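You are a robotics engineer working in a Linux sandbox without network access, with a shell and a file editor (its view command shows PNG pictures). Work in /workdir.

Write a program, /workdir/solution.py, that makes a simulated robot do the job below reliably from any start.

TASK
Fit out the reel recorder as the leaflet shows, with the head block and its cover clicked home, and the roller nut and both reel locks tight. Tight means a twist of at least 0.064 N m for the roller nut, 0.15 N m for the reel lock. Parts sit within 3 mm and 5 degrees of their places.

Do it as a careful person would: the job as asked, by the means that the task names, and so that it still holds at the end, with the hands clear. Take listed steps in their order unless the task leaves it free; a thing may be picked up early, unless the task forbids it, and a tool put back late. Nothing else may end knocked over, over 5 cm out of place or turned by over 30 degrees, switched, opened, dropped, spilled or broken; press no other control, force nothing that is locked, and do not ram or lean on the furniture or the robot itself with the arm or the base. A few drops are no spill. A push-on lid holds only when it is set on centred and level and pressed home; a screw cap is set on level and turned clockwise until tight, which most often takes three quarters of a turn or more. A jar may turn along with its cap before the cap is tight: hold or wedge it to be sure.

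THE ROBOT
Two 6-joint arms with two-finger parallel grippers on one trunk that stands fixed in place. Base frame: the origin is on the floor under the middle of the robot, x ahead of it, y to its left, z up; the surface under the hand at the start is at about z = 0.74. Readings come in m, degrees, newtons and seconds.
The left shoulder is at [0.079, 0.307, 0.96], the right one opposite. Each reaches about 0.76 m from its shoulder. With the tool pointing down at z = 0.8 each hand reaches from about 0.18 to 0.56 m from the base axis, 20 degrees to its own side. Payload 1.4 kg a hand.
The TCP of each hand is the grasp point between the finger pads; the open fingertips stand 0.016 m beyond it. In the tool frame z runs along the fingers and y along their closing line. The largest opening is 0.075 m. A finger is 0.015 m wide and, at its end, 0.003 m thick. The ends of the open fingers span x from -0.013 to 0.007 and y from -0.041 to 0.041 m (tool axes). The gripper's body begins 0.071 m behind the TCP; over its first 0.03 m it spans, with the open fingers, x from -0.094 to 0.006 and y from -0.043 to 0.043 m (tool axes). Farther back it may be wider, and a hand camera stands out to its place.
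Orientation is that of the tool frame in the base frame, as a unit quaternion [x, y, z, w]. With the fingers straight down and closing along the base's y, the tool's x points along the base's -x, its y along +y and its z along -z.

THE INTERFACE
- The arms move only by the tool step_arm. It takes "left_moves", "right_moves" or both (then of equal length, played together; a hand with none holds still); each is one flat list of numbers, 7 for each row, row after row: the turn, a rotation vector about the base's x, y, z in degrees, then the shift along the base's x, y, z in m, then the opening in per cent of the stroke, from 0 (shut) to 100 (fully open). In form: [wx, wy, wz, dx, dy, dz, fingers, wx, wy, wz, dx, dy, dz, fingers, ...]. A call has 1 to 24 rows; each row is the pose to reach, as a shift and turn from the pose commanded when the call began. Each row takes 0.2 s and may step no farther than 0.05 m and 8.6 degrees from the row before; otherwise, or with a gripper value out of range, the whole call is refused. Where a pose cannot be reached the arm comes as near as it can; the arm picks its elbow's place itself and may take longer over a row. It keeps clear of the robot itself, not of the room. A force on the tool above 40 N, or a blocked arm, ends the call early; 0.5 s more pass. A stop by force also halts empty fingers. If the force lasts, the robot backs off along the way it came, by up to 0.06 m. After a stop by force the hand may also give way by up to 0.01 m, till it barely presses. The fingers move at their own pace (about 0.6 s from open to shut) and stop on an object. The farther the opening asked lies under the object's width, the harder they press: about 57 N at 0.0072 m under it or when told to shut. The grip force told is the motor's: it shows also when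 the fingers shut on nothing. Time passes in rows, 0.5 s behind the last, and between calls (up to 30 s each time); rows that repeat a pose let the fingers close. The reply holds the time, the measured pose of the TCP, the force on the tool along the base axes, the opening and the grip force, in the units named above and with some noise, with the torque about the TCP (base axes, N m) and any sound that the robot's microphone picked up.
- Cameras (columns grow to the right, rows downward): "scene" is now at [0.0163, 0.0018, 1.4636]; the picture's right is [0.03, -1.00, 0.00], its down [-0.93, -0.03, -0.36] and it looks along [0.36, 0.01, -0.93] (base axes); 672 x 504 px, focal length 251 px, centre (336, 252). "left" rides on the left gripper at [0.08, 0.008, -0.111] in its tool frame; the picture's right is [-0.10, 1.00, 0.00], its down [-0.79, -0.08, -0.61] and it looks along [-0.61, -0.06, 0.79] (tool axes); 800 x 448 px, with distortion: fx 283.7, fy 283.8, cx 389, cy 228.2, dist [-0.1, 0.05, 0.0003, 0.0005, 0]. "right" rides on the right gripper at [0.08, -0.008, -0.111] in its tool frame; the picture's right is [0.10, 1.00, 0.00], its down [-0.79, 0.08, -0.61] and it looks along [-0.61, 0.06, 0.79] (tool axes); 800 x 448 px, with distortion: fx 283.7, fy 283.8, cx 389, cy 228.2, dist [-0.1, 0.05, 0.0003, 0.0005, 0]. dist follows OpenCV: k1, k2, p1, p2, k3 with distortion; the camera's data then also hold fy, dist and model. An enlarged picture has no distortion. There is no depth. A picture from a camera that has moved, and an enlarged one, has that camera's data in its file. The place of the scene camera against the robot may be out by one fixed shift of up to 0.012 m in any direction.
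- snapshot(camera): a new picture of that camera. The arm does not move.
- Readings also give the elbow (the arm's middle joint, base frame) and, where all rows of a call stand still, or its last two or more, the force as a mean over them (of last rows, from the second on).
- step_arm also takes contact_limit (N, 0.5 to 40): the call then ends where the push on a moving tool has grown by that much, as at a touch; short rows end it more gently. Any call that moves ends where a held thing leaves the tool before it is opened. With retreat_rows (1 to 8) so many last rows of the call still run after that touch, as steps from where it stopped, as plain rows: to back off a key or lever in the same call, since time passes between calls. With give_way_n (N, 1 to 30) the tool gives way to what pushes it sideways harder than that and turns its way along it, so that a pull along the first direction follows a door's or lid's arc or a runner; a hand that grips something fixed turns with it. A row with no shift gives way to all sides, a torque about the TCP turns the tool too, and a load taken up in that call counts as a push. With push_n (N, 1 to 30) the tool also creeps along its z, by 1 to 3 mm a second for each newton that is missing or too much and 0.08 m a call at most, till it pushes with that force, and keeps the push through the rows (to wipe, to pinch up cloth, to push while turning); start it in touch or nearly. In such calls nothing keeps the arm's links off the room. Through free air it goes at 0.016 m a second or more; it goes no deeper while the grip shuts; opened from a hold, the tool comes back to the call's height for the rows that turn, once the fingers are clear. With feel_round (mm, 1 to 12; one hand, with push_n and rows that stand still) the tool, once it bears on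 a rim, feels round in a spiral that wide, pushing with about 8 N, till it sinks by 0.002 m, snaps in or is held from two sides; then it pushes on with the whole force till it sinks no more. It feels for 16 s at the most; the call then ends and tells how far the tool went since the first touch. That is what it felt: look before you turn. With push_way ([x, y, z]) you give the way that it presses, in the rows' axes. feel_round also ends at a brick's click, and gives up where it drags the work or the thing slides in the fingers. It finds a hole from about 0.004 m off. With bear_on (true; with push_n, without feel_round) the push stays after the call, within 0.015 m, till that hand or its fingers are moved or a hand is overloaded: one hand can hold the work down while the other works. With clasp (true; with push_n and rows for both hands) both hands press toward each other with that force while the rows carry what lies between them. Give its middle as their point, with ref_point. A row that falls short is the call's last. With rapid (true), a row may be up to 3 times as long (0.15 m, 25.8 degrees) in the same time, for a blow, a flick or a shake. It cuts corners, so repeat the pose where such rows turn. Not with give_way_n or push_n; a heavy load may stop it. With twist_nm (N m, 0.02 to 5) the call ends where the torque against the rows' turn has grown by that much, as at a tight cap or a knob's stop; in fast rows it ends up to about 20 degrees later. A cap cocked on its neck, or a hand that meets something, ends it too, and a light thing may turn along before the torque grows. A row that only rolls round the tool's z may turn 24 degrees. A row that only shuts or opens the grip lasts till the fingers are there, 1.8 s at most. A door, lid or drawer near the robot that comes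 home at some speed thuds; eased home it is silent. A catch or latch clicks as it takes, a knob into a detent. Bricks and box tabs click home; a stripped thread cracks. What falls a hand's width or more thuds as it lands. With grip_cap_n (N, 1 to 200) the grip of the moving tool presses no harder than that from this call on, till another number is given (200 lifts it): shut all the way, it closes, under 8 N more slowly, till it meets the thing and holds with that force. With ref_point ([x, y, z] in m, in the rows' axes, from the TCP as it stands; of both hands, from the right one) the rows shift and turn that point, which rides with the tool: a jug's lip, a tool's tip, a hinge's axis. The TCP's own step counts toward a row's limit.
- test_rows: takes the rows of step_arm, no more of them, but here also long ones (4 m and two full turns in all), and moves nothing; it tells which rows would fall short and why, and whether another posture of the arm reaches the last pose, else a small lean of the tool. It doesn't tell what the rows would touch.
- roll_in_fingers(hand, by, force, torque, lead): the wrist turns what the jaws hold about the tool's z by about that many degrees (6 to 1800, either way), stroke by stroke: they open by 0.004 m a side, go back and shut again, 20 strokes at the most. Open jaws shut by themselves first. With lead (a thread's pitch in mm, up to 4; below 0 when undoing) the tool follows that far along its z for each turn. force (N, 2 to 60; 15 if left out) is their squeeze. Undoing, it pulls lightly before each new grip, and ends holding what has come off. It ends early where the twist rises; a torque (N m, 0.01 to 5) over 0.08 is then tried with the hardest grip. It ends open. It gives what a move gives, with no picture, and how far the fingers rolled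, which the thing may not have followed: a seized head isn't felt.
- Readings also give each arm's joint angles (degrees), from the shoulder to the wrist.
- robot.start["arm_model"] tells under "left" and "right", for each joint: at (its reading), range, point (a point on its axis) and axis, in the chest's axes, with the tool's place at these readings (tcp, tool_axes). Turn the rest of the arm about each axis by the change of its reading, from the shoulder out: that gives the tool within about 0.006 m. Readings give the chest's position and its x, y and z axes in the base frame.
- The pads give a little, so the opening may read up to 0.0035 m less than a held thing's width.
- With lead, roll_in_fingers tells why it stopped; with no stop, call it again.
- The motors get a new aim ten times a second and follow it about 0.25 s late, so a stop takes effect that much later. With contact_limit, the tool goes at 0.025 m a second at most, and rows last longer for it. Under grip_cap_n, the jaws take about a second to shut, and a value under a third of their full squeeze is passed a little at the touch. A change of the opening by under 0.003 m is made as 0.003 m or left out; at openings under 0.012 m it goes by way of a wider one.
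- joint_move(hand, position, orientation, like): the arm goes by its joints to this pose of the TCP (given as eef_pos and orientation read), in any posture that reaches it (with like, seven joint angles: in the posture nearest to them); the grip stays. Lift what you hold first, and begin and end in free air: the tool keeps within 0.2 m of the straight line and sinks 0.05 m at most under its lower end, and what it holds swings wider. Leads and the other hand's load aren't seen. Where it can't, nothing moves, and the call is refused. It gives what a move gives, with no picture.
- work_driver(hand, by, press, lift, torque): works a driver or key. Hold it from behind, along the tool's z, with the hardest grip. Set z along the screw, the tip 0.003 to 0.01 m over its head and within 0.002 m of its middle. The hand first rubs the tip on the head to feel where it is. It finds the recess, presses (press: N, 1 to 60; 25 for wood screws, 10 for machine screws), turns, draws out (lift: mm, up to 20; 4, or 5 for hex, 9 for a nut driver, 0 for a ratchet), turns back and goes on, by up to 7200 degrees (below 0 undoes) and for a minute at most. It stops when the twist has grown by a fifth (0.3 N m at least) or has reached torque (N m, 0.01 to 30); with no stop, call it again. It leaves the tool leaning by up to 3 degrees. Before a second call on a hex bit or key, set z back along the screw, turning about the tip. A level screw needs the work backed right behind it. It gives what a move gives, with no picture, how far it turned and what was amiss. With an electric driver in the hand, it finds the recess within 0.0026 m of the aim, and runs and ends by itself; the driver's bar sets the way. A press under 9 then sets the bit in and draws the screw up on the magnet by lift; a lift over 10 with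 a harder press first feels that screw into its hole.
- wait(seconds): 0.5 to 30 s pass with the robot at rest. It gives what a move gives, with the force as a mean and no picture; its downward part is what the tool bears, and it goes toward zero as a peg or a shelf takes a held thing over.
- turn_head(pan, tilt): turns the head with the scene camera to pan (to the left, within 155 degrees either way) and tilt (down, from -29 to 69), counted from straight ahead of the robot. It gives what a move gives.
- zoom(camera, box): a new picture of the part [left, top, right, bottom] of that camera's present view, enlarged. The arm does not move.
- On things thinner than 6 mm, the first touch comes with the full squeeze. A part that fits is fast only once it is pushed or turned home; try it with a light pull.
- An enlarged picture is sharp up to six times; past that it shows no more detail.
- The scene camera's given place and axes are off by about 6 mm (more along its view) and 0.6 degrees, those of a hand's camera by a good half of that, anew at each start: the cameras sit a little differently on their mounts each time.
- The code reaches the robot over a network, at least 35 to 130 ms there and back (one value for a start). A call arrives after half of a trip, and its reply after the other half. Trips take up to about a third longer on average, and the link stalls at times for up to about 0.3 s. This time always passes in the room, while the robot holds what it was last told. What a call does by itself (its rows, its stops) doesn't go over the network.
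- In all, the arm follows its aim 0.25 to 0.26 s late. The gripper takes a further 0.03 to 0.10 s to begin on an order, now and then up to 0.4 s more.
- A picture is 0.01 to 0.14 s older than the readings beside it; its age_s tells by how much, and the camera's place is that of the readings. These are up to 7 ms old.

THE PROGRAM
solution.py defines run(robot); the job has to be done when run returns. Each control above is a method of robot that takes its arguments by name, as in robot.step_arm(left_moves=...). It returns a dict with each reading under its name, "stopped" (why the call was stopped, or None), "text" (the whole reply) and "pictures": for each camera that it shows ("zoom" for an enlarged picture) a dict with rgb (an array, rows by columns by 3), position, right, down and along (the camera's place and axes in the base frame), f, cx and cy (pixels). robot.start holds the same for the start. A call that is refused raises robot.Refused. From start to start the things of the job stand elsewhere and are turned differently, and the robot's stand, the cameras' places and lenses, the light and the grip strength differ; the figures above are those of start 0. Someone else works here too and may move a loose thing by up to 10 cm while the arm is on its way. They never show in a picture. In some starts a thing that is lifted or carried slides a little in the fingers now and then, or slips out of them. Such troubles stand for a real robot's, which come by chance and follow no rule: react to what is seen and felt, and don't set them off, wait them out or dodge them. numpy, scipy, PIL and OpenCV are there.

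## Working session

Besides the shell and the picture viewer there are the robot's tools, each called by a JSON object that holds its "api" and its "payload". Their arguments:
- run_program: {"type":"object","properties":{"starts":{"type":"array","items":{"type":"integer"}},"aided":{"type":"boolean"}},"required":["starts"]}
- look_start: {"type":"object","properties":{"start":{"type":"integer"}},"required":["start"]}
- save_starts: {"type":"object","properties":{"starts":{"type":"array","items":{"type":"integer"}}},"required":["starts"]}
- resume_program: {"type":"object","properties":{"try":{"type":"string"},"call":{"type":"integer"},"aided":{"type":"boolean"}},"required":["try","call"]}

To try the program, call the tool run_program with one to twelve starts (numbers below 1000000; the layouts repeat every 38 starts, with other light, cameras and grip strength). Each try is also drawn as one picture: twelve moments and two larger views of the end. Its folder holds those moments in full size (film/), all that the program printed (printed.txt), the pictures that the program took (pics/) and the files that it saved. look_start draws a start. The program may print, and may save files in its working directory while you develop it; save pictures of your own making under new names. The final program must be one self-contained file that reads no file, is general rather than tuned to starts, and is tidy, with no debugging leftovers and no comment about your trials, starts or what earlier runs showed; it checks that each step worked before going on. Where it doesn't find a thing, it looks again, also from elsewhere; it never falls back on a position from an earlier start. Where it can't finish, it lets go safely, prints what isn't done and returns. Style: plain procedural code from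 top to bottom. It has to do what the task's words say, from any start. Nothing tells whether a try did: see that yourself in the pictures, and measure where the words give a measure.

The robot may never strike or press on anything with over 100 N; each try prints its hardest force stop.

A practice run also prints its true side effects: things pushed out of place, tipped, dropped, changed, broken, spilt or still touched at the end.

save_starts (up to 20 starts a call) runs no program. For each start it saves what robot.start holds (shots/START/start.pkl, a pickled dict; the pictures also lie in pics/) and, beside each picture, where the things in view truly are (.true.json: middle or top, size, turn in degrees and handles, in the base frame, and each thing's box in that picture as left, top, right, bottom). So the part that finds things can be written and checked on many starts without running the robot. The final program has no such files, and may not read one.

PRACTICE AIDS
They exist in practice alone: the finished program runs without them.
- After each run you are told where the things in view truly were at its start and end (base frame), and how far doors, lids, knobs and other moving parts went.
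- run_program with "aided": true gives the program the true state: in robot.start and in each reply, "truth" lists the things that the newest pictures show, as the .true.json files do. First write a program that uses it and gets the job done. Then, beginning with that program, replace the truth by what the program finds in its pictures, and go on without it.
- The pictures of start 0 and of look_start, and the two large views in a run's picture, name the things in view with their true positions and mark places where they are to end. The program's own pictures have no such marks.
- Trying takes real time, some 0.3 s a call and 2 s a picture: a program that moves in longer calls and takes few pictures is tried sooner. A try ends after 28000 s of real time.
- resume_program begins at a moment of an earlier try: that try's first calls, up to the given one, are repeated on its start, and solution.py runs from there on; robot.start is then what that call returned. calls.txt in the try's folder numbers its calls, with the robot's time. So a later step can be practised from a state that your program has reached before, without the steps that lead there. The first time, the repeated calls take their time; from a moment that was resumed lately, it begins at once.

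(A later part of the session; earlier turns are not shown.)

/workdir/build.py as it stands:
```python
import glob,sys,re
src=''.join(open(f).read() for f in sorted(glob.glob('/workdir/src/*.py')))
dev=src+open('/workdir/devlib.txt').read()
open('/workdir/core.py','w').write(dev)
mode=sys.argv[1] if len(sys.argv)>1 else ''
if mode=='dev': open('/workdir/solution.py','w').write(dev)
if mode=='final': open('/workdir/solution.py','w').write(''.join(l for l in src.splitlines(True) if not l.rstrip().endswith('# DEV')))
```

```bash
cd /workdir && cat src/g_planning.py
```

```text
# ---------------------------------------------------------------- keeping clear of things

def box_points(low, high, spacing):
    """Points on the faces of a box (mm)."""
    ticks = [np.linspace(a, b, max(2, math.ceil((b - a) / spacing) + 1)) for a, b in zip(low, high)]
    points = np.stack(np.meshgrid(*ticks), -1).reshape(-1, 3)
    return points[((points == low) | (points == high)).any(1)] * MM


CAMERA_POINTS = apply(shift(0.087, 0, -0.12) @ turn("y", -37.6 * DEG), box_points((-23, -29, -13), (23, 29, 13), 30))
BODY_POINTS = np.vstack([box_points((-96, -46, -120), (8, 46, -69), 35), box_points((-84, -40, -280), (-4, 40, -160), 80), CAMERA_POINTS])
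GUARDED_POINTS = np.vstack([box_points((-94, -61, -120), (1, 61, -60), 45), box_points((60, -14, -131), (92, 14, -125), 40),
                            box_points((-20, -52, -30), (7, 52, 16), 60)])
SIGHT_POINTS = np.array([(28, 0, -39), (44, 0, -61), (60, 0, -83)]) * MM


def finger_points(opening):
    levels = np.array(FINGER[::-1], float)
    points = []
    for z in (15, 7, -1, -10, -20, -32, -50, -68):
        front, back, thick = (np.interp(z, levels[:, 0], levels[:, column]) for column in (1, 2, 3))
        for x, out in ((front, 0), (back, 0), ((front + back) / 2, 0), (front, thick), (back, thick)):
            points += [(x, side * (opening / MM / 2 + out), z) for side in (-1, 1)]
    return np.array(points) * MM


def obstacle(pose, half_x, half_y, height, rounded=False):
    return inv(pose @ shift(0, 0, height / 2)), np.array([half_x, half_y, height / 2]), rounded


def obstacles(job, but=None):
    if job.recorder is None or job.leaflet is None:
        return []
    found = [obstacle(shift(0.038, 0, job.table), 0.12, 0.44, 0.123),  # the plate that the arms stand on
             obstacle(job.recorder @ shift(0, -0.002, -DECK_HEIGHT), 0.153, 0.115, DECK_HEIGHT),
             obstacle(job.leaflet @ turn("x", -LEAFLET_LEAN) @ shift(0, 0.014, -0.01), 0.216, 0.02, 0.325),
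             obstacle(job.leaflet @ shift(0, 0.1, 0), 0.214, 0.1, 0.01)]
    found += [obstacle(job.recorder @ shift(x * MM, y * MM, 0), radius * MM, radius * MM, top * MM, True) for x, y, radius, top in POSTS]
    for part in job.parts:
        pose, spare = (job.recorder @ part.seat, 0.0) if part.seated else (part.pose, 0.004)
        if part is not but and pose is not None:
            found.append(obstacle(pose, *part.kind.half + spare, part.kind.height, part.kind.round))
    return found


def clearance(points, things):
    """The least distance from each set of points to any obstacle, up to 0.03 m."""
    least = np.full(points.shape[:-2], 0.03)
    low, high = points.min(-2), points.max(-2)
    for into, half, rounded in things:
        middle = -into[:3, 3] @ into[:3, :3]
        near = norm(np.clip(middle, low, high) - middle, axis=-1) < norm(half) + 0.03
        local = np.abs(apply(into, points[near]))
        if rounded:
            local[..., 0], local[..., 1] = np.hypot(local[..., 0], local[..., 1]), 0
        over = local - half
        distance = norm(np.maximum(over, 0), axis=-1) + np.minimum(over.max(-1), 0)
        least[near] = np.minimum(least[near], distance.min(-1, initial=0.03))
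    return least


def carried(poses, points):
    return points @ np.swapaxes(poses[..., :3, :3], -1, -2) + poses[..., None, :3, 3]


def joint_room(arm, angles):
    """How far each set of angles is from the nearest limit or from a straight elbow."""
    room = np.minimum(angles - arm.limits[0], arm.limits[1] - angles).min(-1)
    return np.minimum(room, np.minimum(angles[..., 2], (angles + arm.offsets)[..., 2]) - LEAST_BEND)


def own_room(arm, angles):
    """How far the hand is from where the robot would stop it: at the plate, or at its own upper arm."""
    frames = joint_frames(arm, angles)
    points = carried(frames[-1], GUARDED_POINTS)
    over = np.abs(points - [0, 0, 0.7]) - [0.163, 0.437, 0.178]
    local = carried(inv(frames[1]), points)
    local[..., 2] -= np.clip(local[..., 2], 0, arm.lengths[1])
    return np.minimum(norm(np.maximum(over, 0), axis=-1) + np.minimum(over.max(-1), 0), norm(local, axis=-1) - 0.049).min(-1)


def pose_costs(job, arm, poses, opening, things, rise):
    """How awkward it is to bring the tool down to each of these poses from so much higher."""
    angles, raised = angles_for(arm, poses), angles_for(arm, shift(0, 0, rise) @ poses)
    room = np.minimum(joint_room(arm, angles), joint_room(arm, raised))
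    costs = np.where(room > 3 * DEG, 3 * np.exp(-room / (10 * DEG)) + 0.3 * angles[..., 5] ** 2 + 2 * angles[..., 4] ** 2, np.inf)
    fine = np.isfinite(costs)
    room = np.minimum(own_room(arm, angles[fine]), own_room(arm, raised[fine] * 1.5 - angles[fine] * 0.5))
    costs[fine] += np.where(room > 0.008, 8 * np.exp(-(room - 0.008) / 0.008), np.inf)
    fine = np.isfinite(costs)
    body = np.concatenate([carried(poses[fine], BODY_POINTS), carried(poses[fine], SIGHT_POINTS) + [0, 0, 0.025]], 1)
    body_room = np.minimum(clearance(body, things), body[..., 2].min(-1, initial=9) - job.table) - 0.002
    room = np.minimum(clearance(carried(poses[fine], finger_points(opening)), things) + 0.004, body_room / 2 + 0.002)
    costs[fine] += np.where(room > 0.004, 8 * np.exp(-(room - 0.004) / 0.003), 30 + (0.004 - room) * 3000)
    for eye in job.poor_views:
        costs += 5 * np.exp(-(norm((poses @ arm.mount)[..., :3, 3] - eye, axis=-1) / 0.05) ** 2)
    return costs


# ---------------------------------------------------------------- choosing how to hold a part

def hold_pose(kind, heading_angle, pitch, skew, opening):
    """The tool in a part's frame: the closing line level but for a skew, the finger tips just above the part's foot."""
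    tool = turn("z", heading_angle - math.pi / 2) @ turn("x", skew) @ turn("y", math.pi - pitch)
    tips = apply(tool, [(x * MM, y, z * MM) for z, front, back, _ in FINGER[:2] for x in (front, back) for y in (-opening / 2, opening / 2)])
    pinch = apply(tool, [-1.5 * MM, 0, 9 * MM])
    return shift(-pinch[0], -pinch[1], kind.low - tips[:, 2].min()) @ tool


def holds_of(kind, skews=(0,)):
    holds = []
    turns = (0, math.pi) if kind.period > math.pi else (0,)
    sways = (0, -15 * DEG, 15 * DEG) if kind.half[0] > 0.05 else (0,)
    for (angle, width), extra, sway, pitch, skew in itertools.product(kind.grips, turns, sways, np.arange(-24, 49, 6) * DEG, skews):
        opening = min(STROKE, width + 0.018)
        holds.append(SimpleNamespace(tool=hold_pose(kind, angle + extra + sway, pitch, skew, opening), width=width, opening=opening,
                                     pitch=pitch, skew=skew,  # DEV
                                     slack=(1.5 if kind.period else 8) * DEG,
                                     cost=5 * abs(pitch) + 4 * pitch ** 2 + abs(sway) + 10 * width + 35 * abs(skew)))
    return holds


def look_alikes(pose, period):
    return pose @ axis_turns(2, np.arange(0, 2 * math.pi - 0.01, period or 15 * DEG))


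def hold_costs(job, part, holds, poses, rise):
    """Costs by arm, hold and part pose."""
    things = obstacles(job, part)
    return np.array([[pose_costs(job, arm, poses @ hold.tool, hold.opening, things, rise) for hold in holds] for arm in job.arms])


def seat_options(job, part):
    """The poses in which a part may go onto its seat, and a cost for those that differ from the leaflet's."""
    poses = look_alikes(job.recorder @ part.seat, 0 if part.kind.round else part.kind.period)
    period = part.kind.period or 1e-9
    return poses, np.array([4.0 * (abs(wrap(heading(inv(poses[0]) @ pose), period)) > 0.01) for pose in poses])


def part_room(job, part, places, turned=False):
    """How far the part, as it lies or else turned any way, would be from other things at each of these places on the table."""
    half = part.kind.half / MM
    points = np.vstack([circle(0, 0, share * (half[0] if part.kind.round else norm(half)), 8, 16) for share in (0.1, 0.55, 1)]) * MM
    if not turned and not part.kind.round:
        points = box_points((*-half, 8), (*half, 9), 15) @ part.pose[:3, :3].T
    return clearance(places[..., None, :] + points, obstacles(job, part))


def free_spots(job, part, spacing, turned):
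    """Clear places on the table, amid the things that stood on it at the start."""
    ticks = np.arange(-0.6, 0.61, spacing)
    spots = np.stack(np.meshgrid(ticks, ticks, [0.0]), -1).reshape(-1, 3) + [*job.recorder[:2, 3], job.table]
    spots = spots[(spots[:, :2] @ job.ground[:, :2].T + job.ground[:, 2]).max(1) < 0.02]
    return spots[part_room(job, part, spots, turned) > 0.014]


def drag_tools(arm, part, stop, styles):
    """The tool's poses, by step and style, for drawing a part to a stop with the shut fingers hooked behind it.

    The fingers turn a flat side to the part and lean outward as far as the reach demands.  A style is
    a further lean outward, a lean to the side, a further roll, and how far behind the part the tips go.
    """
    run = np.r_[stop[:2, 3] - part.pose[:2, 3], 0]
    way, kind = run / norm(run), part.kind
    rear = kind.half[0] if kind.round else 0.002 + (kind.half / (np.abs(way @ part.pose[:3, :2]) + 1e-9)).min()
    places = part.pose[:3, 3] + np.linspace(0, 1, int(norm(run) / 0.02) + 2)[:, None, None] * run - (rear + styles[:, 3:]) * way
    out = (places - arm.base)[..., :2]
    leans = np.arcsin(np.clip((norm(out, axis=-1) - 0.52) / 0.26, 0, 0.88)) + styles[:, 0]
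    poses = axis_turns(2, np.arctan2(out[..., 1], out[..., 0])) @ axis_turns(1, math.pi - leans) @ axis_turns(0, styles[:, 1])
    local = way @ poses[0, :, :3, :3]
    poses = poses @ axis_turns(2, np.arctan2(-local[:, 0], local[:, 1]) + styles[:, 2]) @ shift(0.002, 0, -0.016)
    slopes = np.tan(np.clip(np.arcsin(-poses[..., :3, 2] @ way) + 10 * DEG, 0.01, 1.4))
    places[..., 2] += np.maximum(0.003, kind.height - (styles[:, 3] - 0.002) / slopes)
    poses[..., :3, 3] += places
    return poses


def plan_drag(job, part, holds, seating, best):
    """The best way to drag a part to where it can be taken, if there is one that beats the best plan so far."""
    things, start = obstacles(job, part), part.pose[:3, 3]
    spots = free_spots(job, part, 0.025, False)
    spots = spots[np.abs(norm(spots - start, axis=1) - 0.16) < 0.12]
    spots = spots[part_room(job, part, np.linspace(start, spots, 16)[3:]).min(0, initial=1) > 0.008]
    stops = np.array([upright(*spot, heading(part.pose)) for spot in spots]).reshape(-1, 4, 4)
    later = np.array([(hold_costs(job, part, holds, look_alikes(stop, part.kind.period), 0.03).min(2) + seating).min() for stop in stops])
    far = np.min([norm((spots - arm.base)[:, :2], axis=1) for arm in job.arms], 0)
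    costs = DRAG_COST + 20 * norm(spots - start, axis=1) + np.minimum(later, 2 * DRAG_COST + 100 * np.abs(far - 0.38))
    styles = np.array(list(itertools.product((0, 4, 8, 14), (-14, -7, 0, 7, 14), (-12, 0, 12, 168, 180, 192), (11, 7)))) * [DEG, DEG, DEG, MM]
    own = 2 * norm(styles[:, :2], axis=1) + 6 * np.abs(np.sin(styles[:, 2])) + 2 * (styles[:, 3] < 0.01)
    for arm, index in itertools.product(job.arms, np.argsort(costs)[:25]):
        if costs[index] < best.cost:
            totals = costs[index] + own + pose_costs(job, arm, drag_tools(arm, part, stops[index], styles), 0.0, things, 0.02).max(0) / 2
            if totals.min() < best.cost:
                best = SimpleNamespace(arm=arm, hold=None, style=styles[totals.argmin()], stop=stops[index], cost=totals.min())
    return best


def plan_move(job, part, skews=(0,)):
    """Chooses arm and hold; and a stop on the table where no hold reaches both part and seat well."""
    holds = holds_of(part.kind, skews)
    own = np.array([hold.cost for hold in holds])
    lying = look_alikes(part.pose, part.kind.period)
    seats, unlike = seat_options(job, part)
    taking = hold_costs(job, part, holds, lying, 0.03)
    seating = (hold_costs(job, part, holds, seats, 0.035) + unlike).min(2) + own
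    total = taking.min(2) + seating
    side, number = np.unravel_index(total.argmin(), total.shape)
    cost, stop = total[side, number], None
    hard = cost > RELAY_COST + seating.min() and len(skews) == 1
    spots = free_spots(job, part, 0.04, True) if hard and np.isfinite(taking.min()) else []
    for spot in sorted(spots, key=lambda spot: norm(spot[:2] - [0.33, 0]))[:50]:
        turned = look_alikes(shift(*spot), 30 * DEG)
        there = hold_costs(job, part, holds, turned, 0.03)
        alike = round(part.kind.period / (30 * DEG)) or 1
        there = there.reshape(*there.shape[:2], -1, alike).min(2)
        bringing = there + (taking.min(2) + own / 2)[..., None]
        relays = bringing + (there + seating[..., None]).min((0, 1)) + RELAY_COST + norm(spot[:2] - part.pose[:2, 3])
        if relays.min() < cost:
            side, number, index = np.unravel_index(relays.argmin(), relays.shape)
            cost, stop = relays.min(), turned[index]
    plan = SimpleNamespace(arm=job.arms[side], hold=holds[number], pose=lying[taking[side, number].argmin()], stop=stop, cost=cost)
    if hard and not part.kind.period:
        plan = min(plan, plan_move(job, part, np.array([-10, -5, 5, 10]) * DEG), key=lambda each: each.cost)
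    return plan_drag(job, part, holds, seating, plan) if hard and plan.cost > DRAG_COST + seating.min() else plan


def plan_strokes(job, part):
    """Chooses arm, hold and the first and last heading for the longest strokes round a threaded post."""
    holds, headings = holds_of(part.kind), np.arange(0, 360, 5) * DEG
    poses = job.recorder @ part.seat @ axis_turns(2, headings)
    best = None
    for arm, by_hold in zip(job.arms, hold_costs(job, part, holds, poses, 0.015)):
        for hold, costs in zip(holds, by_hold):
            rolls = angles_for(arm, poses @ hold.tool)[:, 5]
            for first in np.flatnonzero(np.isfinite(costs)):
                run = (first - np.arange(41)) % len(poses)
                smooth = np.r_[True, np.abs(np.diff(rolls[run])) < 20 * DEG].cumprod()
                spans = np.arange(41) * 5 * DEG
                total = np.maximum.accumulate(costs[run]) + hold.cost + 25 / (spans + 0.01) + 1e3 * (1 - smooth)
                if best is None or total.min() < best.cost:
                    best = SimpleNamespace(arm=arm, hold=hold, first=headings[first], span=spans[total.argmin()], cost=total.min())
    return best


# ---------------------------------------------------------------- travelling

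def way_up(arm, pose, height, inward):
    """Angles that lead from a pose up to a height, and then toward the arm's own foot, but not too near it."""
    out = np.r_[pose[:2, 3] - arm.base[:2], 0]
    across = out * (max(norm(out) - inward, 0.26) / norm(out) - 1)
    top = np.array([0, 0, max(0.0, height - pose[2, 3])])
    shares = ((0.25, 0), (0.5, 0.3), (0.75, 0.7), (1, 1), (1, 1)) if across @ out > 0 else ((0.25, 0), (0.5, 0), (0.75, 0), (1, 0), (1, 1))
    return within_reach(arm, np.array([shift(*top * up + across * on * (height > 0)) @ pose for up, on in shares]), 2 * LEAST_BEND)


def find_way(job, arm, goal):
    """Angles that lead up, across and down to a pose: the first way that is clear, or else the clearest."""
    things, here, end = obstacles(job, arm.held), tool_pose(arm), within_reach(arm, goal, LEAST_BEND)
    points = np.vstack([BODY_POINTS, finger_points(arm.opening)])
    if arm.held:
        points = np.vstack([points, apply(arm.holding, box_points((*-arm.held.kind.half / MM, 0), (*arm.held.kind.half / MM, 5), 25))])
    best = None
    for height, inward in ((0, 0), (0.17, 0), (0.2, 0), (0.19, 0.06), (0.23, 0.12), (0.28, 0.18)):
        up, down = (way_up(arm, pose, height and job.table + height, inward) for pose in (here, goal))
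        path = np.vstack([up, np.linspace(up[-1], down[-1], 24), down[::-1], end])
        cloud = carried(tool_pose(arm, path), points)
        room = np.minimum(clearance(cloud, things), cloud[..., 2].min(1) - job.table)
        margin = room[5:-5].min() - min(0.025, room[0], room[-1]) if height == 0 else room[3:-4].min() - 0.02
        margin = min(margin, own_room(arm, path[5:-5]).min() - 0.012)
        if best is None or margin > best[0]:
            best = margin, path
        if margin > -0.002:
            break
    note("travel", arm.hand, height, inward, round(best[0], 3), end / DEG)  # DEV
    return best[1]


def travel(job, arm, goal):
    """Takes the hand to a pose; where it is stopped, it draws off and tries once more."""
    for attempt in range(2):
        take_bearings(job, arm)
        if attempt:
            follow(job, arm, way_up(arm, tool_pose(arm), tool_pose(arm)[2, 3] + 0.04, 0.0))
            take_bearings(job, arm)
        if follow(job, arm, find_way(job, arm, goal), hold=2):
            return True
    return False


def park(job, arm):
    side = 1 if arm.hand == "left" else -1
    goal = shift(*arm.base[:2], job.table + 0.25) @ turn("z", side * 75 * DEG) @ shift(0.22, 0, 0) @ turn("y", math.pi)
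    if norm(gap(tool_pose(arm), goal)[:3]) > 0.04:
        travel(job, arm, goal)


def make_room(job, arm):
    for other in job.arms:
        if other is not arm:
            park(job, other)
```

```bash
cd /workdir && cat src/h_survey.py src/j_job.py
```

```text
# ---------------------------------------------------------------- finding things on the table

def recorder_body(job):
    return placed([slab(0, 0, 153, 111, -70, 1)], job.recorder, True)


def furniture(job):
    """What hides parts of the table."""
    card = LEAFLET[0].points / MM
    return (recorder_body(job) + placed(deck_shape(job), job.recorder, True)
            + placed([solid([card - [0, 3, 0], card + [0, 8, 0]])], job.leaflet, True))


def top_view(job, views, cell=0.002):
    """The table from straight above, pieced together from views taken at one place."""
    ticks = np.meshgrid(np.arange(0.12, 0.9, cell), np.arange(-0.7, 0.84, cell), indexing="ij")
    points = np.stack([*ticks, np.full(ticks[0].shape, job.table + 0.016)], -1)
    seen = apply(inv(views[0].pose), points).astype(np.float32)
    rgb, shown = np.zeros(points.shape, np.float32), np.zeros(ticks[0].shape, bool)
    for view in views:
        spots = pixels(view, seen)
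        inside = (spots > 1).all(-1) & (spots < view.size - 2).all(-1) & (norm(seen[..., :2], axis=-1) < 2 * seen[..., 2])
        rgb[inside], shown = colours_at(view.rgb, spots)[inside], shown | inside
    wood = rgb[shown & (rgb[..., 0] > 1.4 * rgb[..., 2]) & (rgb[..., 1] > 1.15 * rgb[..., 2]) & (rgb[..., 0] > 90)]
    table = np.median(wood if len(wood) else rgb.reshape(-1, 3), 0)
    return SimpleNamespace(views=views, eye=views[0].pose[:3, 3], points=points, rgb=rgb, shown=shown, cell=cell, table=table)


def patches(top, colour, radius, height, count, weight=1.0):
    """The places at this height where patches of this colour and size show best."""
    match = (likeness(top.rgb, top.table, colour) * top.shown).astype(np.float32)
    sigma = radius / top.cell
    score = (cv2.GaussianBlur(match, (0, 0), 0.6 * sigma) - cv2.GaussianBlur(match, (0, 0), 1.2 * sigma)) * weight
    peaks = np.flatnonzero((score >= cv2.dilate(score, np.ones((2 * int(sigma) + 1,) * 2, np.uint8))) & (score > 0.02))
    rays = top.points.reshape(-1, 3)[peaks[np.argsort(-score.ravel()[peaks])[:count]]] - top.eye
    return top.eye + rays * ((height - top.eye[2]) / rays[:, 2:])


def sharpest(views, place):
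    """Of the enlarged views, the one that has a place nearest to its middle; else the plain one."""
    off_middle = [np.abs(pixels(view, apply(inv(view.pose), place)) / view.size - 0.5).max() for view in views[1:]]
    return views[np.argmin([0.47] + off_middle)]


def find_recorder(job, view):
    """Fits the deck where it last stood, or else to each pair of dark discs that could be its turntables."""
    shape, into = deck_shape(job), inv(view.pose)

    def best_of(seeds):
        fits = [refine([view], shape, seed, [0.01, 0.01, 0.008, 0.01, 0.01, 0.05], (), (6, 4, 3, 2.5, 2, 1.5, 1)) for seed in seeds]
        note("recorder", [round(fit.share, 2) for fit in fits])  # DEV
        return max((fit for fit in fits if fit.share > 0.6), key=lambda fit: fit.share, default=None)

    if job.recorder is not None:
        guess = into @ job.recorder
        best = best_of([guess]) or best_of(scan(view, shape, guess, 0.12, 0.004, np.arange(-30, 31, 3) * DEG, keep=6))
    else:
        discs = patches(top_view(job, [view]), BLACK, 0.028, job.table + DECK_HEIGHT + 0.006, 14)[:, :2]
        best = best_of(into @ upright(*(one + two) / 2, job.table + DECK_HEIGHT, math.atan2(*(two - one)[::-1])) @ shift(0, -0.043, 0)
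                       for one, two in itertools.permutations(discs, 2) if abs(norm(two - one) - 0.154) < 0.012)
    return best and view.pose @ best.pose


def find_leaflet(job, view):
    """The card that leans behind the recorder: the middle of its lower edge."""
    into = inv(view.pose)
    guess = into @ upright(job.recorder[0, 3] + 0.24, job.recorder[1, 3], job.table, -90 * DEG)
    fits = [refine([view], LEAFLET, seed, [0.02, 0.02, 0.003, 0.01, 0.005, 0.06], placed(recorder_body(job), into), (6, 4, 3, 2, 1.5))
            for seed in scan(view, LEAFLET, guess, 0.24, 0.008, np.arange(-12, 13, 3) * DEG, keep=6)]
    best = max(fits, key=lambda fit: fit.share)
    note("leaflet", [round(fit.share, 2) for fit in fits])  # DEV
    pose = view.pose @ best.pose
    return upright(*pose[:2, 3], job.table, heading(pose)) if best.share > 0.45 else None


def find_parts(job, top, kind, blockers=()):
    """What may be parts of one kind on the table, as (sureness, kind, pose)."""
    radius, into = math.sqrt(kind.half.prod()), inv(top.views[0].pose)
    blockers = placed(furniture(job), into) + list(blockers)
    bare = cv2.GaussianBlur((likeness(top.rgb, top.table, WOOD) > 0.2).astype(np.float32), (0, 0), (radius + 0.01) / top.cell)
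    places = patches(top, kind.colour, radius, job.table + kind.height, 14, bare)
    found = []
    for place in places[~covered(apply(into, places), np.zeros(3), blockers)][:5]:
        view, yaws = sharpest(top.views, place), np.arange(0, kind.period or 1e-9, 6 * DEG)
        fit = fit_part(view, kind, into @ upright(*place[:2], job.table), [0.01, 0.01, 0.004, 0.01, 0.01, 0.06], blockers, 0.004 + radius / 2, yaws)
        match = likeness(top_colour(view, kind, fit.pose), top.table, kind.colour)
        pose = view.pose @ fit.pose
        ray = pose[:3, 3] - top.eye
        foot = top.eye + ray * (job.table - top.eye[2]) / ray[2]
        found.append((fit.share * match ** 0.25 * min(1, fit.count / 25), kind, upright(*foot, heading(pose))))
    return found


def assign(job, top, parts, blockers=()):
    """Gives each of these parts the surest find of its kind that lies on no other part."""
    finds = [find for name in {part.name for part in parts} for find in find_parts(job, top, KINDS[name], blockers)]
    for part in parts:
        part.pose = None
    for sureness, kind, pose in sorted(finds, key=lambda find: -find[0]):
        taken = any(norm((other.pose - pose)[:2, 3]) < 0.8 * (other.kind.half.min() + kind.half.min())
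                    for other in job.parts if other.pose is not None and not other.seated)
        part = next((part for part in parts if part.kind is kind and part.pose is None), None)
        if part and sureness > 0.5 and not taken:
            part.pose = pose
            note("found", part.name, round(sureness, 2), tw(pose)[[0, 1, 5]])  # DEV


def scene_view(job):
    """A picture from the head, with both arms out of the way."""
    for arm in job.arms:
        park(job, arm)
    view = prepare(job.robot.snapshot(camera="scene")["pictures"]["scene"])
    view.pose = job.scene_fix @ view.pose
    return view


def aim_head(job, pan, tilt):
    take_readings(job, job.robot.turn_head(pan=pan, tilt=tilt))


def survey_furniture(job):
    """Finds the recorder and the leaflet."""
    for pose in HEAD_POSES:
        aim_head(job, *pose)
        view = scene_view(job)
        seen = find_recorder(job, view)
        if seen is not None:
            job.recorder = upright(*seen[:2, 3], job.table + DECK_HEIGHT, heading(seen))
            level = shift(0, 0, job.recorder[2, 3] - seen[2, 3])
            job.scene_fix, view.pose = level @ job.scene_fix, level @ view.pose
            job.leaflet = find_leaflet(job, view)
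            if job.leaflet is not None:
                return True
    return False


def survey_parts(job, parts):
    view = scene_view(job)
    tiles = [enlarge(job, "scene", view, rectangle(x, y, 0.125, 0.19, job.table)) for x in (0.26, 0.48, 0.7) for y in (-0.44, -0.1, 0.24, 0.58)]
    assign(job, top_view(job, [view] + tiles), parts)


def loose_parts(job):
    return [part for part in job.parts if not part.seated and all(arm.held is not part for arm in job.arms)]


def lookout(job, arm, bearing_angle, distance, height, roll=0.0, pitch=0.0):
    """A picture from a hand that is held this far out from its arm's foot."""
    make_room(job, arm)
    travel(job, arm, upright(*arm.base[:2], job.table + height, bearing_angle) @ shift(distance, 0, 0) @ turn("z", roll) @ turn("y", math.pi - pitch))
    rest(job)
    return look(job, arm)


def find_again(job, part):
    """Looks over the whole table for all loose parts; then with the hands' cameras, also behind the recorder."""
    survey_parts(job, loose_parts(job))
    for arm, angle in itertools.product(job.arms, (0, 25, 50, -30)):
        if part.pose is None:
            view = lookout(job, arm, angle * DEG * (1 if arm.hand == "right" else -1), 0.43, 0.22, pitch=10 * DEG)
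            assign(job, top_view(job, [view]), [other for other in loose_parts(job) if other.pose is None], view.hand)
    return part.pose is not None


def calibrate_arms(job):
    """Shows the deck to each hand from several sides; all that the head has seen then moves with the recorder."""
    before = job.recorder
    job.surveyed, job.sightings, job.calibration[:3] = np.array([*before[:2, 3], heading(before)]), [], 0
    for arm in job.arms:
        toward = job.recorder[:2, 3] - arm.base[:2]
        for nearer, roll, pitch in ((0, 0, 0), (0.06, 60, 0), (0, -50, 10), (0.03, 0, 25), (0.08, 0, 10), (0.03, 30, 10), (0.03, -25, 0)):
            if sum(sighting[0] is arm for sighting in job.sightings) < 4:
                view = lookout(job, arm, math.atan2(toward[1], toward[0]), min(norm(toward) - 0.03, 0.42) - nearer, 0.18, roll * DEG, pitch * DEG)
                if arm.mount_share < 0.9 and not arm.held:
                    fit_mount(arm, view)
                    view.pose = tool_pose(arm) @ arm.mount
                fit = sight_deck(job, view, 0.035, held_blockers(arm))
                if fit:
                    calibrate(job, arm, view, fit)
        note("CALIB", arm.hand, arm.offsets / DEG, arm.sag * 1000, round(arm.mount_share, 2), tw(job.recorder))  # DEV
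    change = job.recorder @ inv(before)
    job.scene_fix, job.leaflet = change @ job.scene_fix, change @ job.leaflet
    return all(any(sighting[0] is arm for sighting in job.sightings) for arm in job.arms)


def follow_recorder(job):
    """Looks from the head whether the recorder has been moved, and if so measures it anew."""
    seen = find_recorder(job, scene_view(job))
    if seen is not None and (norm((seen - job.recorder)[:2, 3]) > 0.006 or abs(wrap(heading(seen) - heading(job.recorder))) > 2 * DEG):
        job.recorder = upright(*seen[:2, 3], job.table + DECK_HEIGHT, heading(seen))
        calibrate_arms(job)


# ---------------------------------------------------------------- the job

def set_up(robot):
    job = SimpleNamespace(robot=robot, reply=robot.start, arms=[make_arm(robot.start, hand) for hand in HANDS], table=TABLE_HEIGHT,
                          recorder=None, leaflet=None, scene_fix=np.eye(4), calibration=np.zeros(21), clicked=False, poor_views=[])
    job.parts = [SimpleNamespace(name=name, kind=KINDS[name], seat=shift(*np.array(seat) * MM), pin=pin * MM, lead=lead * MM, torque=torque,
                                 clicks=name.startswith("head"), pose=None, seated=False, clicked=False, done=False)
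                 for name, seat, pin, lead, torque in STEPS]
    for arm in job.arms:
        fit_mount(arm, prepare(robot.start["pictures"][arm.hand]))
    return job


def choose_twin(job, part):
    """Of two like parts, takes for this seat the one that makes both moves easier."""
    twin = next((other for other in loose_parts(job) if other is not part and other.kind is part.kind and other.pose is not None), None)
    if twin:
        before = plan_move(job, part).cost + plan_move(job, twin).cost
        part.pose, twin.pose = twin.pose, part.pose
        if plan_move(job, part).cost + plan_move(job, twin).cost > before:
            part.pose, twin.pose = twin.pose, part.pose


def bring(job, part):
    """One go at getting a part from the table onto its pin; gives the arm that did it."""
    if part.pose is None and not find_again(job, part):
        return None
    choose_twin(job, part)
    plan = plan_move(job, part)
    note("PLAN", part.name, plan.arm.hand, plan.hold and round(plan.hold.pitch / DEG), round(plan.cost, 1), plan.stop is not None, "call", job.robot.n)  # DEV
    if not np.isfinite(plan.cost):
        part.pose = None
    elif plan.hold is None:
        drag(job, part, plan)
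    elif not pick_up(job, part, plan):
        return None
    elif plan.stop is not None:
        set_down(job, plan.arm, plan.stop)
    elif put_on(job, plan.arm, part):
        let_go(job, plan.arm)
        return plan.arm
    else:
        put_back(job, plan.arm, plan.pose)
    return None


def put_back(job, arm, spot):
    if has_part(arm):
        set_down(job, arm, upright(*spot[:2, 3], job.table, heading(spot)))
    else:
        let_go(job, arm)


def make_fast(job, arm, part):
    """Screws a part on its pin tight, or sees to it that it is home."""
    if part.lead:
        part.seated = True
        return any(part.seated and screw_down(job, part) for _ in range(3))
    for attempt in range(3):
        seen = see_fitted(job, arm, part)
        if seen is None or seen.height < 0.0015 * (attempt + 1) and (part.clicked or not part.clicks):
            return seen is not None
        if attempt < 2:
            press_again(job, arm, part, seen)
    return False


def install(job, part):
    for _ in range(7):
        arm = bring(job, part)
        if arm and make_fast(job, arm, part):
            return True
        if part.seated:
            break
    return False


def do_steps(job):
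    if not survey_furniture(job) or not calibrate_arms(job):
        print("The recorder or its leaflet was not found.")
        return
    survey_parts(job, job.parts)
    corners = [part.pose[:2, 3] for part in job.parts if part.pose is not None]
    job.ground = ConvexHull(np.vstack(corners + [recorder_body(job)[0].points[:, :2]])).equations
    for part in job.parts:
        part.done = install(job, part)
        report(job, part)  # DEV
        if not part.done:
            return


def run(robot):
    robot = Counter(robot)  # DEV
    job = set_up(robot)
    do_steps(job)
    for arm in job.arms:
        park(job, arm)
    undone = [part.name for part in job.parts if not part.done]
    print("Not done: " + ", ".join(undone) if undone else "All parts are fitted.")
```

```bash
cd /workdir && cat src/i_handling.py; cat devlib.txt; cat exp3.py; cat ed.py lg.sh mp.py
```

```text
# ---------------------------------------------------------------- taking a part up and setting it down

def held_blockers(arm):
    return placed(plain_shape(arm.held.kind), inv(arm.mount) @ arm.holding, True) if arm.held else []


def see_lying(job, arm, part, reach):
    """Measures a part on the table from the hand above it."""
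    rest(job)
    kind, view = part.kind, look(job, arm)
    close = enlarge(job, arm.hand, view, apply(part.pose, box_corners(kind, reach + 0.004)))
    blockers, guess = view.hand + placed(furniture(job), inv(view.pose)), inv(view.pose) @ part.pose
    yaws = np.arange(-9, 10, 3) * DEG if kind.period else (0.0,)
    flips = (0, math.pi) if kind.period > math.pi else (0,)
    fits = [fit_part(close, kind, guess @ turn("z", flip), [0.01, 0.01, 0.004, 0.015, 0.015, 0.06], blockers, reach, yaws) for flip in flips]
    fit = max(fits, key=lambda each: each.share)
    match = likeness(top_colour(close, kind, fit.pose), top_view(job, [view], 0.006).table, kind.colour)
    pose = view.pose @ fit.pose
    note("  lying", part.name, [round(each.share, 2) for each in fits], fit.count, "match", round(match, 2), tw(inv(part.pose) @ pose), "z", round(pose[2, 3], 4))  # DEV
    if fit.share < (0.5 if match > 0.02 else 0.8) or abs(pose[2, 3] - job.table) > 0.012:
        return False
    part.pose = upright(*pose[:3, 3], heading(pose))
    return True


def see_held(job, arm, view):
    """Measures how the part lies in the fingers; looks farther round if it has slid."""
    kind = arm.held.kind
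    close = enlarge(job, arm.hand, view, apply(held_pose(arm), box_corners(kind, 0.008)))
    guess, spread = inv(arm.mount) @ arm.holding, [0.003] * 3 + [0.05] * 3
    fit = fit_part(close, kind, guess, spread, view.hand, 0.003)
    if fit.share < 0.7:
        for tip in (-20, -10, 0, 10, 20):
            other = fit_part(close, kind, inv(arm.mount) @ turn("y", tip * DEG) @ arm.holding, spread, view.hand, 0.01)
            fit = max(fit, other, key=lambda each: each.share - 0.05 * (each is other))
    note("  held", round(fit.share, 2), fit.count, tw(inv(guess) @ fit.pose))  # DEV
    if fit.share > 0.45:
        arm.holding = arm.mount @ fit.pose
    return fit.share > 0.45


def has_part(arm):
    """Whether the fingers are still as far apart as the part is wide."""
    return abs(arm.opening - arm.hold.width) < 0.005


def take_hold(job, arm, pose, hold, force):
    """Closes the fingers on a part that stands at this pose."""
    arm.hold = hold
    straight(job, arm, pose @ hold.tool, 0.008)
    settle(job, arm, pose, inv(hold.tool), (0.0015, 0.0018, 1.5 * DEG, hold.slack), tries=3)
    arm.holding = inv(hold.tool)
    arm.holding[[0, 2], 3] = (inv(tool_pose(arm)) @ pose)[[0, 2], 3]
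    grip(job, arm, 0, grip_cap_n=force)
    trace(job, arm, "gripped")  # DEV
    return has_part(arm)


def let_go(job, arm, rise=0.035):
    arm.held = None
    grip(job, arm, max(arm.hold.opening, arm.opening + 0.008))
    straight(job, arm, shift(0, 0, rise) @ tool_pose(arm), 0.012)
    rest(job)


def pick_up(job, part, plan):
    """Takes a part from the table.  Where it is not found, or is lost, its place becomes unknown."""
    arm, hold, part.pose = plan.arm, plan.hold, plan.pose
    make_room(job, arm)
    arm.fingers = 100 * hold.opening / STROKE
    travel(job, arm, shift(0, 0, 0.05) @ part.pose @ hold.tool)
    for reach in (0.02, 0.005):
        if not see_lying(job, arm, part, reach):
            job.poor_views.append((part.pose @ hold.tool @ arm.mount)[:3, 3])
            part.pose = None
            return False
        if abs(wrap(heading(part.pose) - heading(plan.pose))) > 30 * DEG:
            return False
        if reach > 0.01:
            above = shift(0, 0, part.kind.height - part.kind.low + 0.005) @ part.pose
            straight(job, arm, above @ hold.tool)
            settle(job, arm, above, inv(hold.tool), (0.002, 0.003, 1.5 * DEG, hold.slack))
    lying, part.pose = part.pose, None
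    if take_hold(job, arm, lying, hold, 30):
        arm.held = part
        straight(job, arm, shift(0, 0, 0.025) @ tool_pose(arm))
        rest(job)
        if has_part(arm) and see_held(job, arm, look(job, arm)):
            return True
        straight(job, arm, shift(0, 0, -0.025) @ tool_pose(arm))
    let_go(job, arm)
    return False


def drag(job, part, plan):
    """Draws a part over the table with the shut fingers hooked behind it."""
    arm, tips = plan.arm, shift(0, 0, 0.016)

    def tools():
        return drag_tools(arm, part, plan.stop, plan.style[None])[:, 0]

    def over(height):
        first = tools()[0]
        return shift(0, 0, (part.pose - first @ tips)[2, 3] + part.kind.height + height) @ first

    make_room(job, arm)
    arm.fingers = 0.0
    send(job, arm, [arm.aim] * 4, grip_cap_n=10)
    travel(job, arm, over(0.04))
    for reach, height in ((0.02, 0.015), (0.006, 0.006)):
        if not see_lying(job, arm, part, reach):
            job.poor_views.append((tools()[0] @ arm.mount)[:3, 3])
            part.pose = None
            return
        straight(job, arm, over(height), 0.008)
    settle(job, arm, over(0.006) @ tips, tips, (0.0015, 0.004, 4 * DEG, 5 * DEG), tries=4)
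    straight(job, arm, tools()[0], 0.003, down=0.5)
    look(job, arm)  # DEV
    follow(job, arm, within_reach(arm, tools(), LEAST_BEND / 2), 0.005, down=1.0)
    look(job, arm)  # DEV
    back = (part.pose - plan.stop)[:2, 3]
    straight(job, arm, shift(*back / norm(back) * 0.004, 0.05) @ tool_pose(arm), 0.01)
    part.pose = plan.stop
    if not see_lying(job, arm, part, 0.03):
        part.pose = None


def set_down(job, arm, spot):
    """Stands the held part on the table."""
    part = arm.held
    travel(job, arm, shift(0, 0, 0.02) @ spot @ inv(arm.holding))
    rest(job)
    if has_part(arm):
        see_held(job, arm, look(job, arm))
        straight(job, arm, shift(0, 0, -0.004) @ spot @ inv(arm.holding), 0.005, down=1.5)
        part.pose = upright(*held_pose(arm)[:2, 3], job.table, heading(held_pose(arm)))
    let_go(job, arm)


# ---------------------------------------------------------------- putting a part on its pin

def press_home(job, arm, part, seat, least=14):
    """Slides the held part down its pin and presses it on, harder and harder, till it is down or clicks."""
    goal = shift(0, 0, THREAD_TURNS * part.lead) @ seat
    goal = goal @ turn("z", heading(inv(goal) @ held_pose(arm)) * part.kind.round) @ inv(arm.holding)
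    straight(job, arm, goal, 0.004, down=2)
    angles = within_reach(arm, goal, LEAST_BEND / 2)
    if part.clicks:
        arm.fingers = 0.0
        send(job, arm, [arm.aim] * 3, grip_cap_n=200)
    for force in (6,) if part.lead else (8, 14, 20, 26, 32, 38, 44):
        done = press(job, arm, angles, force)
        note("  press", force, tw(inv(goal @ arm.holding) @ held_pose(arm)), job.clicked)  # DEV
        if not done or (job.clicked if part.clicks else force >= least and (tool_pose(arm) - goal)[2, 3] < 0.002):
            break
    press(job, arm, angles, 0)
    part.clicked = part.clicked or job.clicked
    rest(job)


def see_seat(job, arm, view, seat, reach=0.0):
    """Places the seat by the deck in this picture, which also goes into the calibration if it was searched for."""
    fit = sight_deck(job, view, reach, held_blockers(arm))
    if fit and reach:
        calibrate(job, arm, view, fit)
    if fit:
        seat.pose = view.pose @ fit.pose @ seat.on_deck
    return fit is not None


def bring_over_seat(job, arm, part):
    """Carries the part to above its pin; gives its seat, turned as suits the arm, or None if the part is lost."""
    for attempt in range(2):
        poses, unlike = seat_options(job, part)
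        tools = poses @ inv(arm.holding)
        steering = 1.2 * np.cos(angles_for(arm, tools)[:, 5]) ** 2 * (not part.kind.period)
        pose = poses[np.argmin(pose_costs(job, arm, tools, arm.hold.opening, obstacles(job, part), 0.035) + unlike + steering)]
        seat = SimpleNamespace(pose=pose, on_deck=inv(job.recorder) @ pose, rise=part.pin - part.seat[2, 3])
        make_room(job, arm)
        travel(job, arm, shift(0, 0, max(part.pin, BLOCK_TOP) - part.seat[2, 3] + 0.025) @ pose @ inv(arm.holding))
        rest(job)
        view = look(job, arm)
        if not has_part(arm) or not see_held(job, arm, view):
            return None
        if see_seat(job, arm, view, seat, 0.015):
            return seat
        if attempt == 0:
            follow_recorder(job)
    return seat


def dip(job, arm, seat, aside, allowed):
    """Lines the part up by sight and lowers it onto the pin with the shoulder alone, which keeps the other joints' play out of it."""
    slope = jacobian(arm, arm.angles, held_pose(arm)[:3, 3])[:3, 1]
    slant, top = slope[:2] / slope[2], shift(aside, 0, seat.rise)
    for attempt in range(8):
        limits = (allowed * (1 + attempt / 8), 0.0017, 1.2 * DEG, arm.hold.slack / 2)
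        if not settle(job, arm, shift(*slant * HOVER, HOVER) @ seat.pose @ top, arm.holding, limits, slant, 3) and attempt:
            break
        see_seat(job, arm, look(job, arm), seat)
    note("  lined up", attempt, "roll %.0f" % (arm.angles[5] / DEG))  # DEV
    drop = (held_pose(arm) - seat.pose @ top)[2, 3] + 0.002
    follow(job, arm, [arm.angles - [0, drop / slope[2], 0, 0, 0, 0]], 0.003)
    press(job, arm, arm.angles, 4)


def see_contact(job, arm, seat):
    """Where the held part's foot is, counted from the top of the pin; None if it has slid in the fingers."""
    view, before = look(job, arm), arm.holding
    see_seat(job, arm, view, seat)
    see_held(job, arm, view)
    old, new = (apply(inv(arm.mount) @ holding, [0, 0, arm.held.kind.height]) for holding in (before, arm.holding))
    if not has_part(arm) or norm(np.cross(old, new)) / norm(old) > 0.0007:
        return None
    arm.holding = before
    note("CONTACT", arm.held.name, tw(inv(seat.pose @ shift(0, 0, seat.rise)) @ held_pose(arm)))  # DEV
    return (inv(seat.pose) @ held_pose(arm))[:3, 3] - [0, 0, seat.rise]


def lift_off(job, arm, seat, height):
    """Raises the held part straight up to this height over the top of the pin."""
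    straight(job, arm, shift(0, 0, max(0.0, (seat.pose - held_pose(arm))[2, 3] + seat.rise + height)) @ tool_pose(arm), 0.006)


def find_pin(job, arm, part, seat):
    """Gets the part started on its pin.

    One camera tells poorly how far off the held part is, so the part is first stood on the
    pin's top beside its hole: there its height, and with that its distance, is known.
    """
    dip(job, arm, seat, 0.004, 0.001)
    foot = see_contact(job, arm, seat)
    if foot is None or abs(foot[2]) > 0.005:
        return False
    ray = (held_pose(arm) - tool_pose(arm) @ arm.mount)[:3, 3]
    arm.holding = inv(tool_pose(arm)) @ shift(*-ray * foot[2] / ray[2]) @ held_pose(arm)
    for _ in range(4):
        lift_off(job, arm, seat, HOVER)
        dip(job, arm, seat, 0.0, 0.0005)
        foot = see_contact(job, arm, seat)
        if foot is not None and foot[2] > -0.002 and norm(foot[:2]) < 0.0012:
            press(job, arm, arm.angles, 20 if part.clicks else 10)
            foot = see_contact(job, arm, seat)
        if foot is None or foot[2] < -0.002:
            return foot is not None and norm(foot[:2]) < 0.003
    return False


def put_on(job, arm, part):
    """Gets the held part onto its pin and presses it down."""
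    seat = bring_over_seat(job, arm, part)
    if seat is None:
        return False
    above = shift(0, 0, max(part.pin, BLOCK_TOP) - part.seat[2, 3] + 0.008) @ seat.pose
    straight(job, arm, above @ inv(arm.holding), 0.008)
    settle(job, arm, above, arm.holding, (0.0015, 0.003, 1.5 * DEG, arm.hold.slack), tries=3)
    see_seat(job, arm, look(job, arm), seat)
    job.clicked = False
    for _ in range(4):
        straight(job, arm, seat.pose @ shift(0, 0, seat.rise + 0.007) @ inv(arm.holding), 0.005)
        if find_pin(job, arm, part, seat):
            press_home(job, arm, part, seat.pose)
            part.seat = seat.on_deck @ turn("z", heading(inv(seat.pose) @ held_pose(arm)) * part.kind.round)
            return True
        lift_off(job, arm, seat, 0.007)
        if not has_part(arm) or not see_held(job, arm, look(job, arm)):
            break
    lift_off(job, arm, seat, 0.035)
    return False


def see_fitted(job, arm, part):
    """Where a part that was let go stands against its seat, and where the seat is; None if it is not on its pin."""
    view, rise = look(job, arm), part.pin - part.seat[2, 3]
    seat = inv(view.pose) @ job.recorder @ part.seat
    part.seated = False
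    others = placed(deck_shape(job), inv(view.pose) @ job.recorder, True)
    deck = sight_deck(job, view, 0.01, placed(plain_shape(part.kind), seat @ shift(0, 0, THREAD_TURNS * part.lead / 2), True))
    seat, play = (deck.pose @ part.seat, 0.0003) if deck else (seat, 0.002)
    close = enlarge(job, arm.hand, view, apply(view.pose @ seat, box_corners(part.kind, 0.012)))
    fits = [refine([close], part.kind.shape, seat @ shift(0, 0, height), [play, play, 0.004, 0.02, 0.02, 0.1 if part.kind.period else 1e-4],
                   view.hand + others, (4, 3, 2, 1.5, 1, 0.6, 0.4)) for height in np.arange(0, rise + 0.001, 0.0025)]
    fit = max(fits, key=lambda each: each.share)
    note("FITTED", part.name, round(fit.share, 2), fit.count, tw(inv(seat) @ fit.pose), part.clicked)  # DEV
    part.seated = fit.share > 0.4
    return SimpleNamespace(seat=view.pose @ seat, height=(inv(seat) @ fit.pose)[2, 3]) if part.seated else None


def press_again(job, arm, part, seen):
    """Takes a part that is not home by the same hold, and presses it harder."""
    job.clicked = False
    if take_hold(job, arm, seen.seat @ shift(0, 0, seen.height), arm.hold, 30):
        press_home(job, arm, part, seen.seat, 26)
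    let_go(job, arm)


# ---------------------------------------------------------------- screwing

def swing(job, arm, axis, tool, first, last, drop=0.0, **options):
    """Turns the tool round an upright axis from one heading to another."""
    shares = np.linspace(0, 1, int(abs(first - last) / (5 * DEG)) + 2)[1:]
    poses = np.array([shift(0, 0, -drop * share) @ axis @ turn("z", first + (last - first) * share) @ tool for share in shares])
    return follow(job, arm, within_reach(arm, poses, LEAST_BEND / 2), **options)


def screw_down(job, part):
    """Turns a nut down stroke by stroke, till a fresh grip cannot turn it with well over the twist asked for."""
    plan = plan_strokes(job, part)
    if plan is None:
        return False
    arm, hold, first, last = plan.arm, plan.hold, plan.first, plan.first - plan.span
    note("STROKES", arm.hand, round(hold.pitch / DEG), round(plan.span / DEG), round(plan.cost, 1))  # DEV
    make_room(job, arm)
    arm.fingers = 100 * hold.opening / STROKE
    travel(job, arm, job.recorder @ part.seat @ shift(0, 0, 0.03) @ turn("z", first) @ hold.tool)
    rest(job)
    seen = see_fitted(job, arm, part)
    if seen is None:
        return False
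    turned, stalls = 0.0, 0
    while stalls < 2 and turned < (THREAD_TURNS + 2.5) * 2 * math.pi:
        axis = upright(*seen.seat[:3, 3], heading(seen.seat)) @ shift(0, 0, max(0.0, seen.height - part.lead * turned / (2 * math.pi)))
        if not take_hold(job, arm, axis @ turn("z", first), hold, 25):
            break
        begin = first + wrap(heading(inv(axis) @ tool_pose(arm) @ inv(hold.tool)) - first)
        free = swing(job, arm, axis, hold.tool, begin, last, part.lead * plan.span / (2 * math.pi), down=2, twist_nm=1.5 * part.torque)
        end = (first + last) / 2 + wrap(heading(inv(axis) @ tool_pose(arm) @ inv(hold.tool)) - (first + last) / 2)
        turned += begin - end
        stalls = 0 if free else stalls + 1 if begin - end < 20 * DEG else 1
        note("  stroke", free, "turned %.0f total %.0f" % ((begin - end) / DEG, turned / DEG), job.reply[arm.hand + "_ft_torque"], job.reply["stopped"])  # DEV
        grip(job, arm, hold.opening - 0.004)
        if stalls < 2:
            swing(job, arm, axis, hold.tool, end, first)
    let_go(job, arm)
    seen = see_fitted(job, arm, part)
    return stalls >= 2 and seen is not None and seen.height < 0.0025

import time, pickle, os
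np.set_printoptions(precision=2,suppress=True,linewidth=200)
_LOG=[None]
def tw(M):
    t=to_twist(M); return np.r_[t[:3]*1000,t[3:]/DEG]
def note(*a):
    if os.environ.get('NOTE_STDOUT'): print(*a); return
    if _LOG[0] is None: _LOG[0]=open('log.txt','w',buffering=1)
    print(*a,file=_LOG[0])
def trace(job,arm,tag,n=0,options=None):
    r=job.reply; h=arm.hand; p=tool_pose(arm)
    extra=''
    extra=' '.join(l for l in r['text'].split('\n') if not l.startswith(('left_','right_','chest','head pan','clock','left joints','right joints','stops so')))[:420]
    note(f"[{getattr(job.robot,'n',0)} t{r['clock']:.0f} {h[0]} {tag}{n}] p {p[:3,3]*1000} lag {(arm.aim-arm.angles)/DEG} F {r[h+'_ft_force']} op {arm.opening*1000:.1f}",options or '',extra)
class Counter:
    def __init__(s,robot): s.r=robot; s.n=0; s.pics=0; s.start=robot.start; s.Refused=robot.Refused; s.truth=robot.start.get('truth')
    def __getattr__(s,name):
        f=getattr(s.r,name)
        def g(**k):
            s.n+=1; r=f(**k)
            if r.get('pictures'): s.pics+=1; note(f'  pic {s.pics} (call {s.n})',name,k)
            if r.get('truth'): s.truth=r['truth']
            return r
        return g
NAMES={'rubber pinch roller':'pinch roller','red tape reel':'red reel','empty blue reel':'blue reel'}
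def true_things(truth):
    out=[]
    for t in truth:
        n=NAMES.get(t['name'],t['name'])
        if n in KINDS:
            P=upright(*t['centre'][:2],t['foot_top_z'][0],t['yaw']*DEG)
            if n=='head block': P=P@shift(0,0.001,0)
            out.append((n,P))
    return out
def aided_job(robot,start,truth):
    job=SimpleNamespace(robot=robot,reply=start,arms=[make_arm(start,h) for h in HANDS],table=0.74,sightings=[],calibration=np.zeros(21),parts=[],clicked=False,poor_views=[],scene_fix=np.eye(4))
    rec=[t for t in truth if t['name']=='reel recorder'][0]
    job.surveyed=np.array([*rec['centre'][:2],rec['yaw']*DEG]); job.recorder=upright(*rec['centre'][:2],0.81,rec['yaw']*DEG)
    job.leaflet=upright(rec['centre'][0]+0.215,rec['centre'][1],0.74,-math.pi/2)
    T=true_things(truth)
    for name,seat,pin,lead,torque in STEPS:
        S=shift(*np.array(seat)*MM); c=[i for i,t in enumerate(T) if t[0]==name]
        P=T.pop(min(c,key=lambda i:norm((T[i][1]-job.recorder@S)[:2,3])))[1] if c else None
        job.parts.append(SimpleNamespace(name=name,kind=KINDS[name],seat=S,pin=pin*MM,lead=lead*MM,torque=torque,pose=P,seated=False,clicks=name.startswith('head'),clicked=False,done=False))
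    pts=[p.pose[:2,3] for p in job.parts if p.pose is not None]+list(apply(job.recorder,rectangle(0,0,153,112,0)*MM)[:,:2])
    job.ground=ConvexHull(pts).equations
    return job

def report(job,part):
    note('STEP',part.name,part.done,'call',job.robot.n,'t',job.reply['clock'],'cpu',round(time.process_time()))
    try: pickle.dump({k:v for k,v in vars(job).items() if k not in('robot','reply')},open(f'job_{job.robot.n}.pkl','wb'))
    except Exception as e: note('pickle',e)
import sys; sys.path.insert(0,'/workdir')
from core import *
def run(robot):
    robot=Counter(robot)
    job=set_up(robot)
    survey_furniture(job); calibrate_arms(job)
    survey_parts(job, job.parts)
    corners = [part.pose[:2, 3] for part in job.parts if part.pose is not None]
    job.ground = ConvexHull(np.vstack(corners + [recorder_body(job)[0].points[:, :2]])).equations
    for part in job.parts:
        for k in range(3):
            if part.pose is None:
                note('LOST',part.name)
                if not find_again(job,part): break
            if part.name=='guide roller': break
            plan=plan_move(job,part)
            note('PLAN',part.name,plan.arm.hand,plan.hold and round(plan.hold.pitch/DEG),round(plan.cost,1),plan.stop is not None and tw(plan.stop)[[0,1,5]],tw(part.pose)[[0,1,5]],plan.hold is None and plan.style/DEG,'call',job.robot.n)
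            if plan.hold is not None: break
            drag(job,part,plan)
    for arm in job.arms: park(job,arm)
def sub(path, old, new):
    path='/workdir/src/'+path if not path.startswith('/') else path
    s=open(path).read()
    assert s.count(old)==1,(path,old[:70],s.count(old))
    open(path,'w').write(s.replace(old,new))
def between(path, a, b, new):
    path='/workdir/src/'+path if not path.startswith('/') else path
    s=open(path).read(); i=s.index(a); j=s.index(b,i) if b else len(s)
    open(path,'w').write(s[:i]+new+s[j:])
A,B,C,D,E,F,G,H,I,J='a_geometry.py b_shapes.py c_vision.py d_arm.py e_motion.py f_looking.py g_planning.py h_survey.py i_handling.py j_job.py'.split()
#!/bin/bash
# lg.sh RUN_START [pattern]
d=$(ls -d /workdir/runs/$(printf %03d $((10#${1%_*})))_start${1#*_})
grep -E "${2:-^[A-Z]|^found|lying}" $d/log.txt | sed 's/np.float64//g' | cut -c1-${W:-170}
"""mp.py RUN COLS W call...  -> pictures of those calls"""
import sys; from dev import *
d=rundir(sys.argv[1]); m=picmap(sys.argv[1]); cs=[]
for a in sys.argv[4:]:
    if '-' in a: lo,hi=map(int,a.split('-')); cs+=[c for c in sorted(m) if lo<=c<=hi]
    else: cs.append(int(a))
ims=[]
for c in cs:
    im=cv2.imread(m[c])[:,:,::-1].copy(); cv2.putText(im,str(c),(5,25),0,0.9,(255,0,255),2); ims.append(im)
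sheet(ims,int(sys.argv[2]),w=int(sys.argv[3])); print(cs)
```

```bash
cd /workdir && python3 build.py && cp exp3.py solution.py && ls runs | tail -8
```

```text
016_start0
017_start56
018_start38
018_start41
018_start43
018_start47
018_start55
018_start56
```

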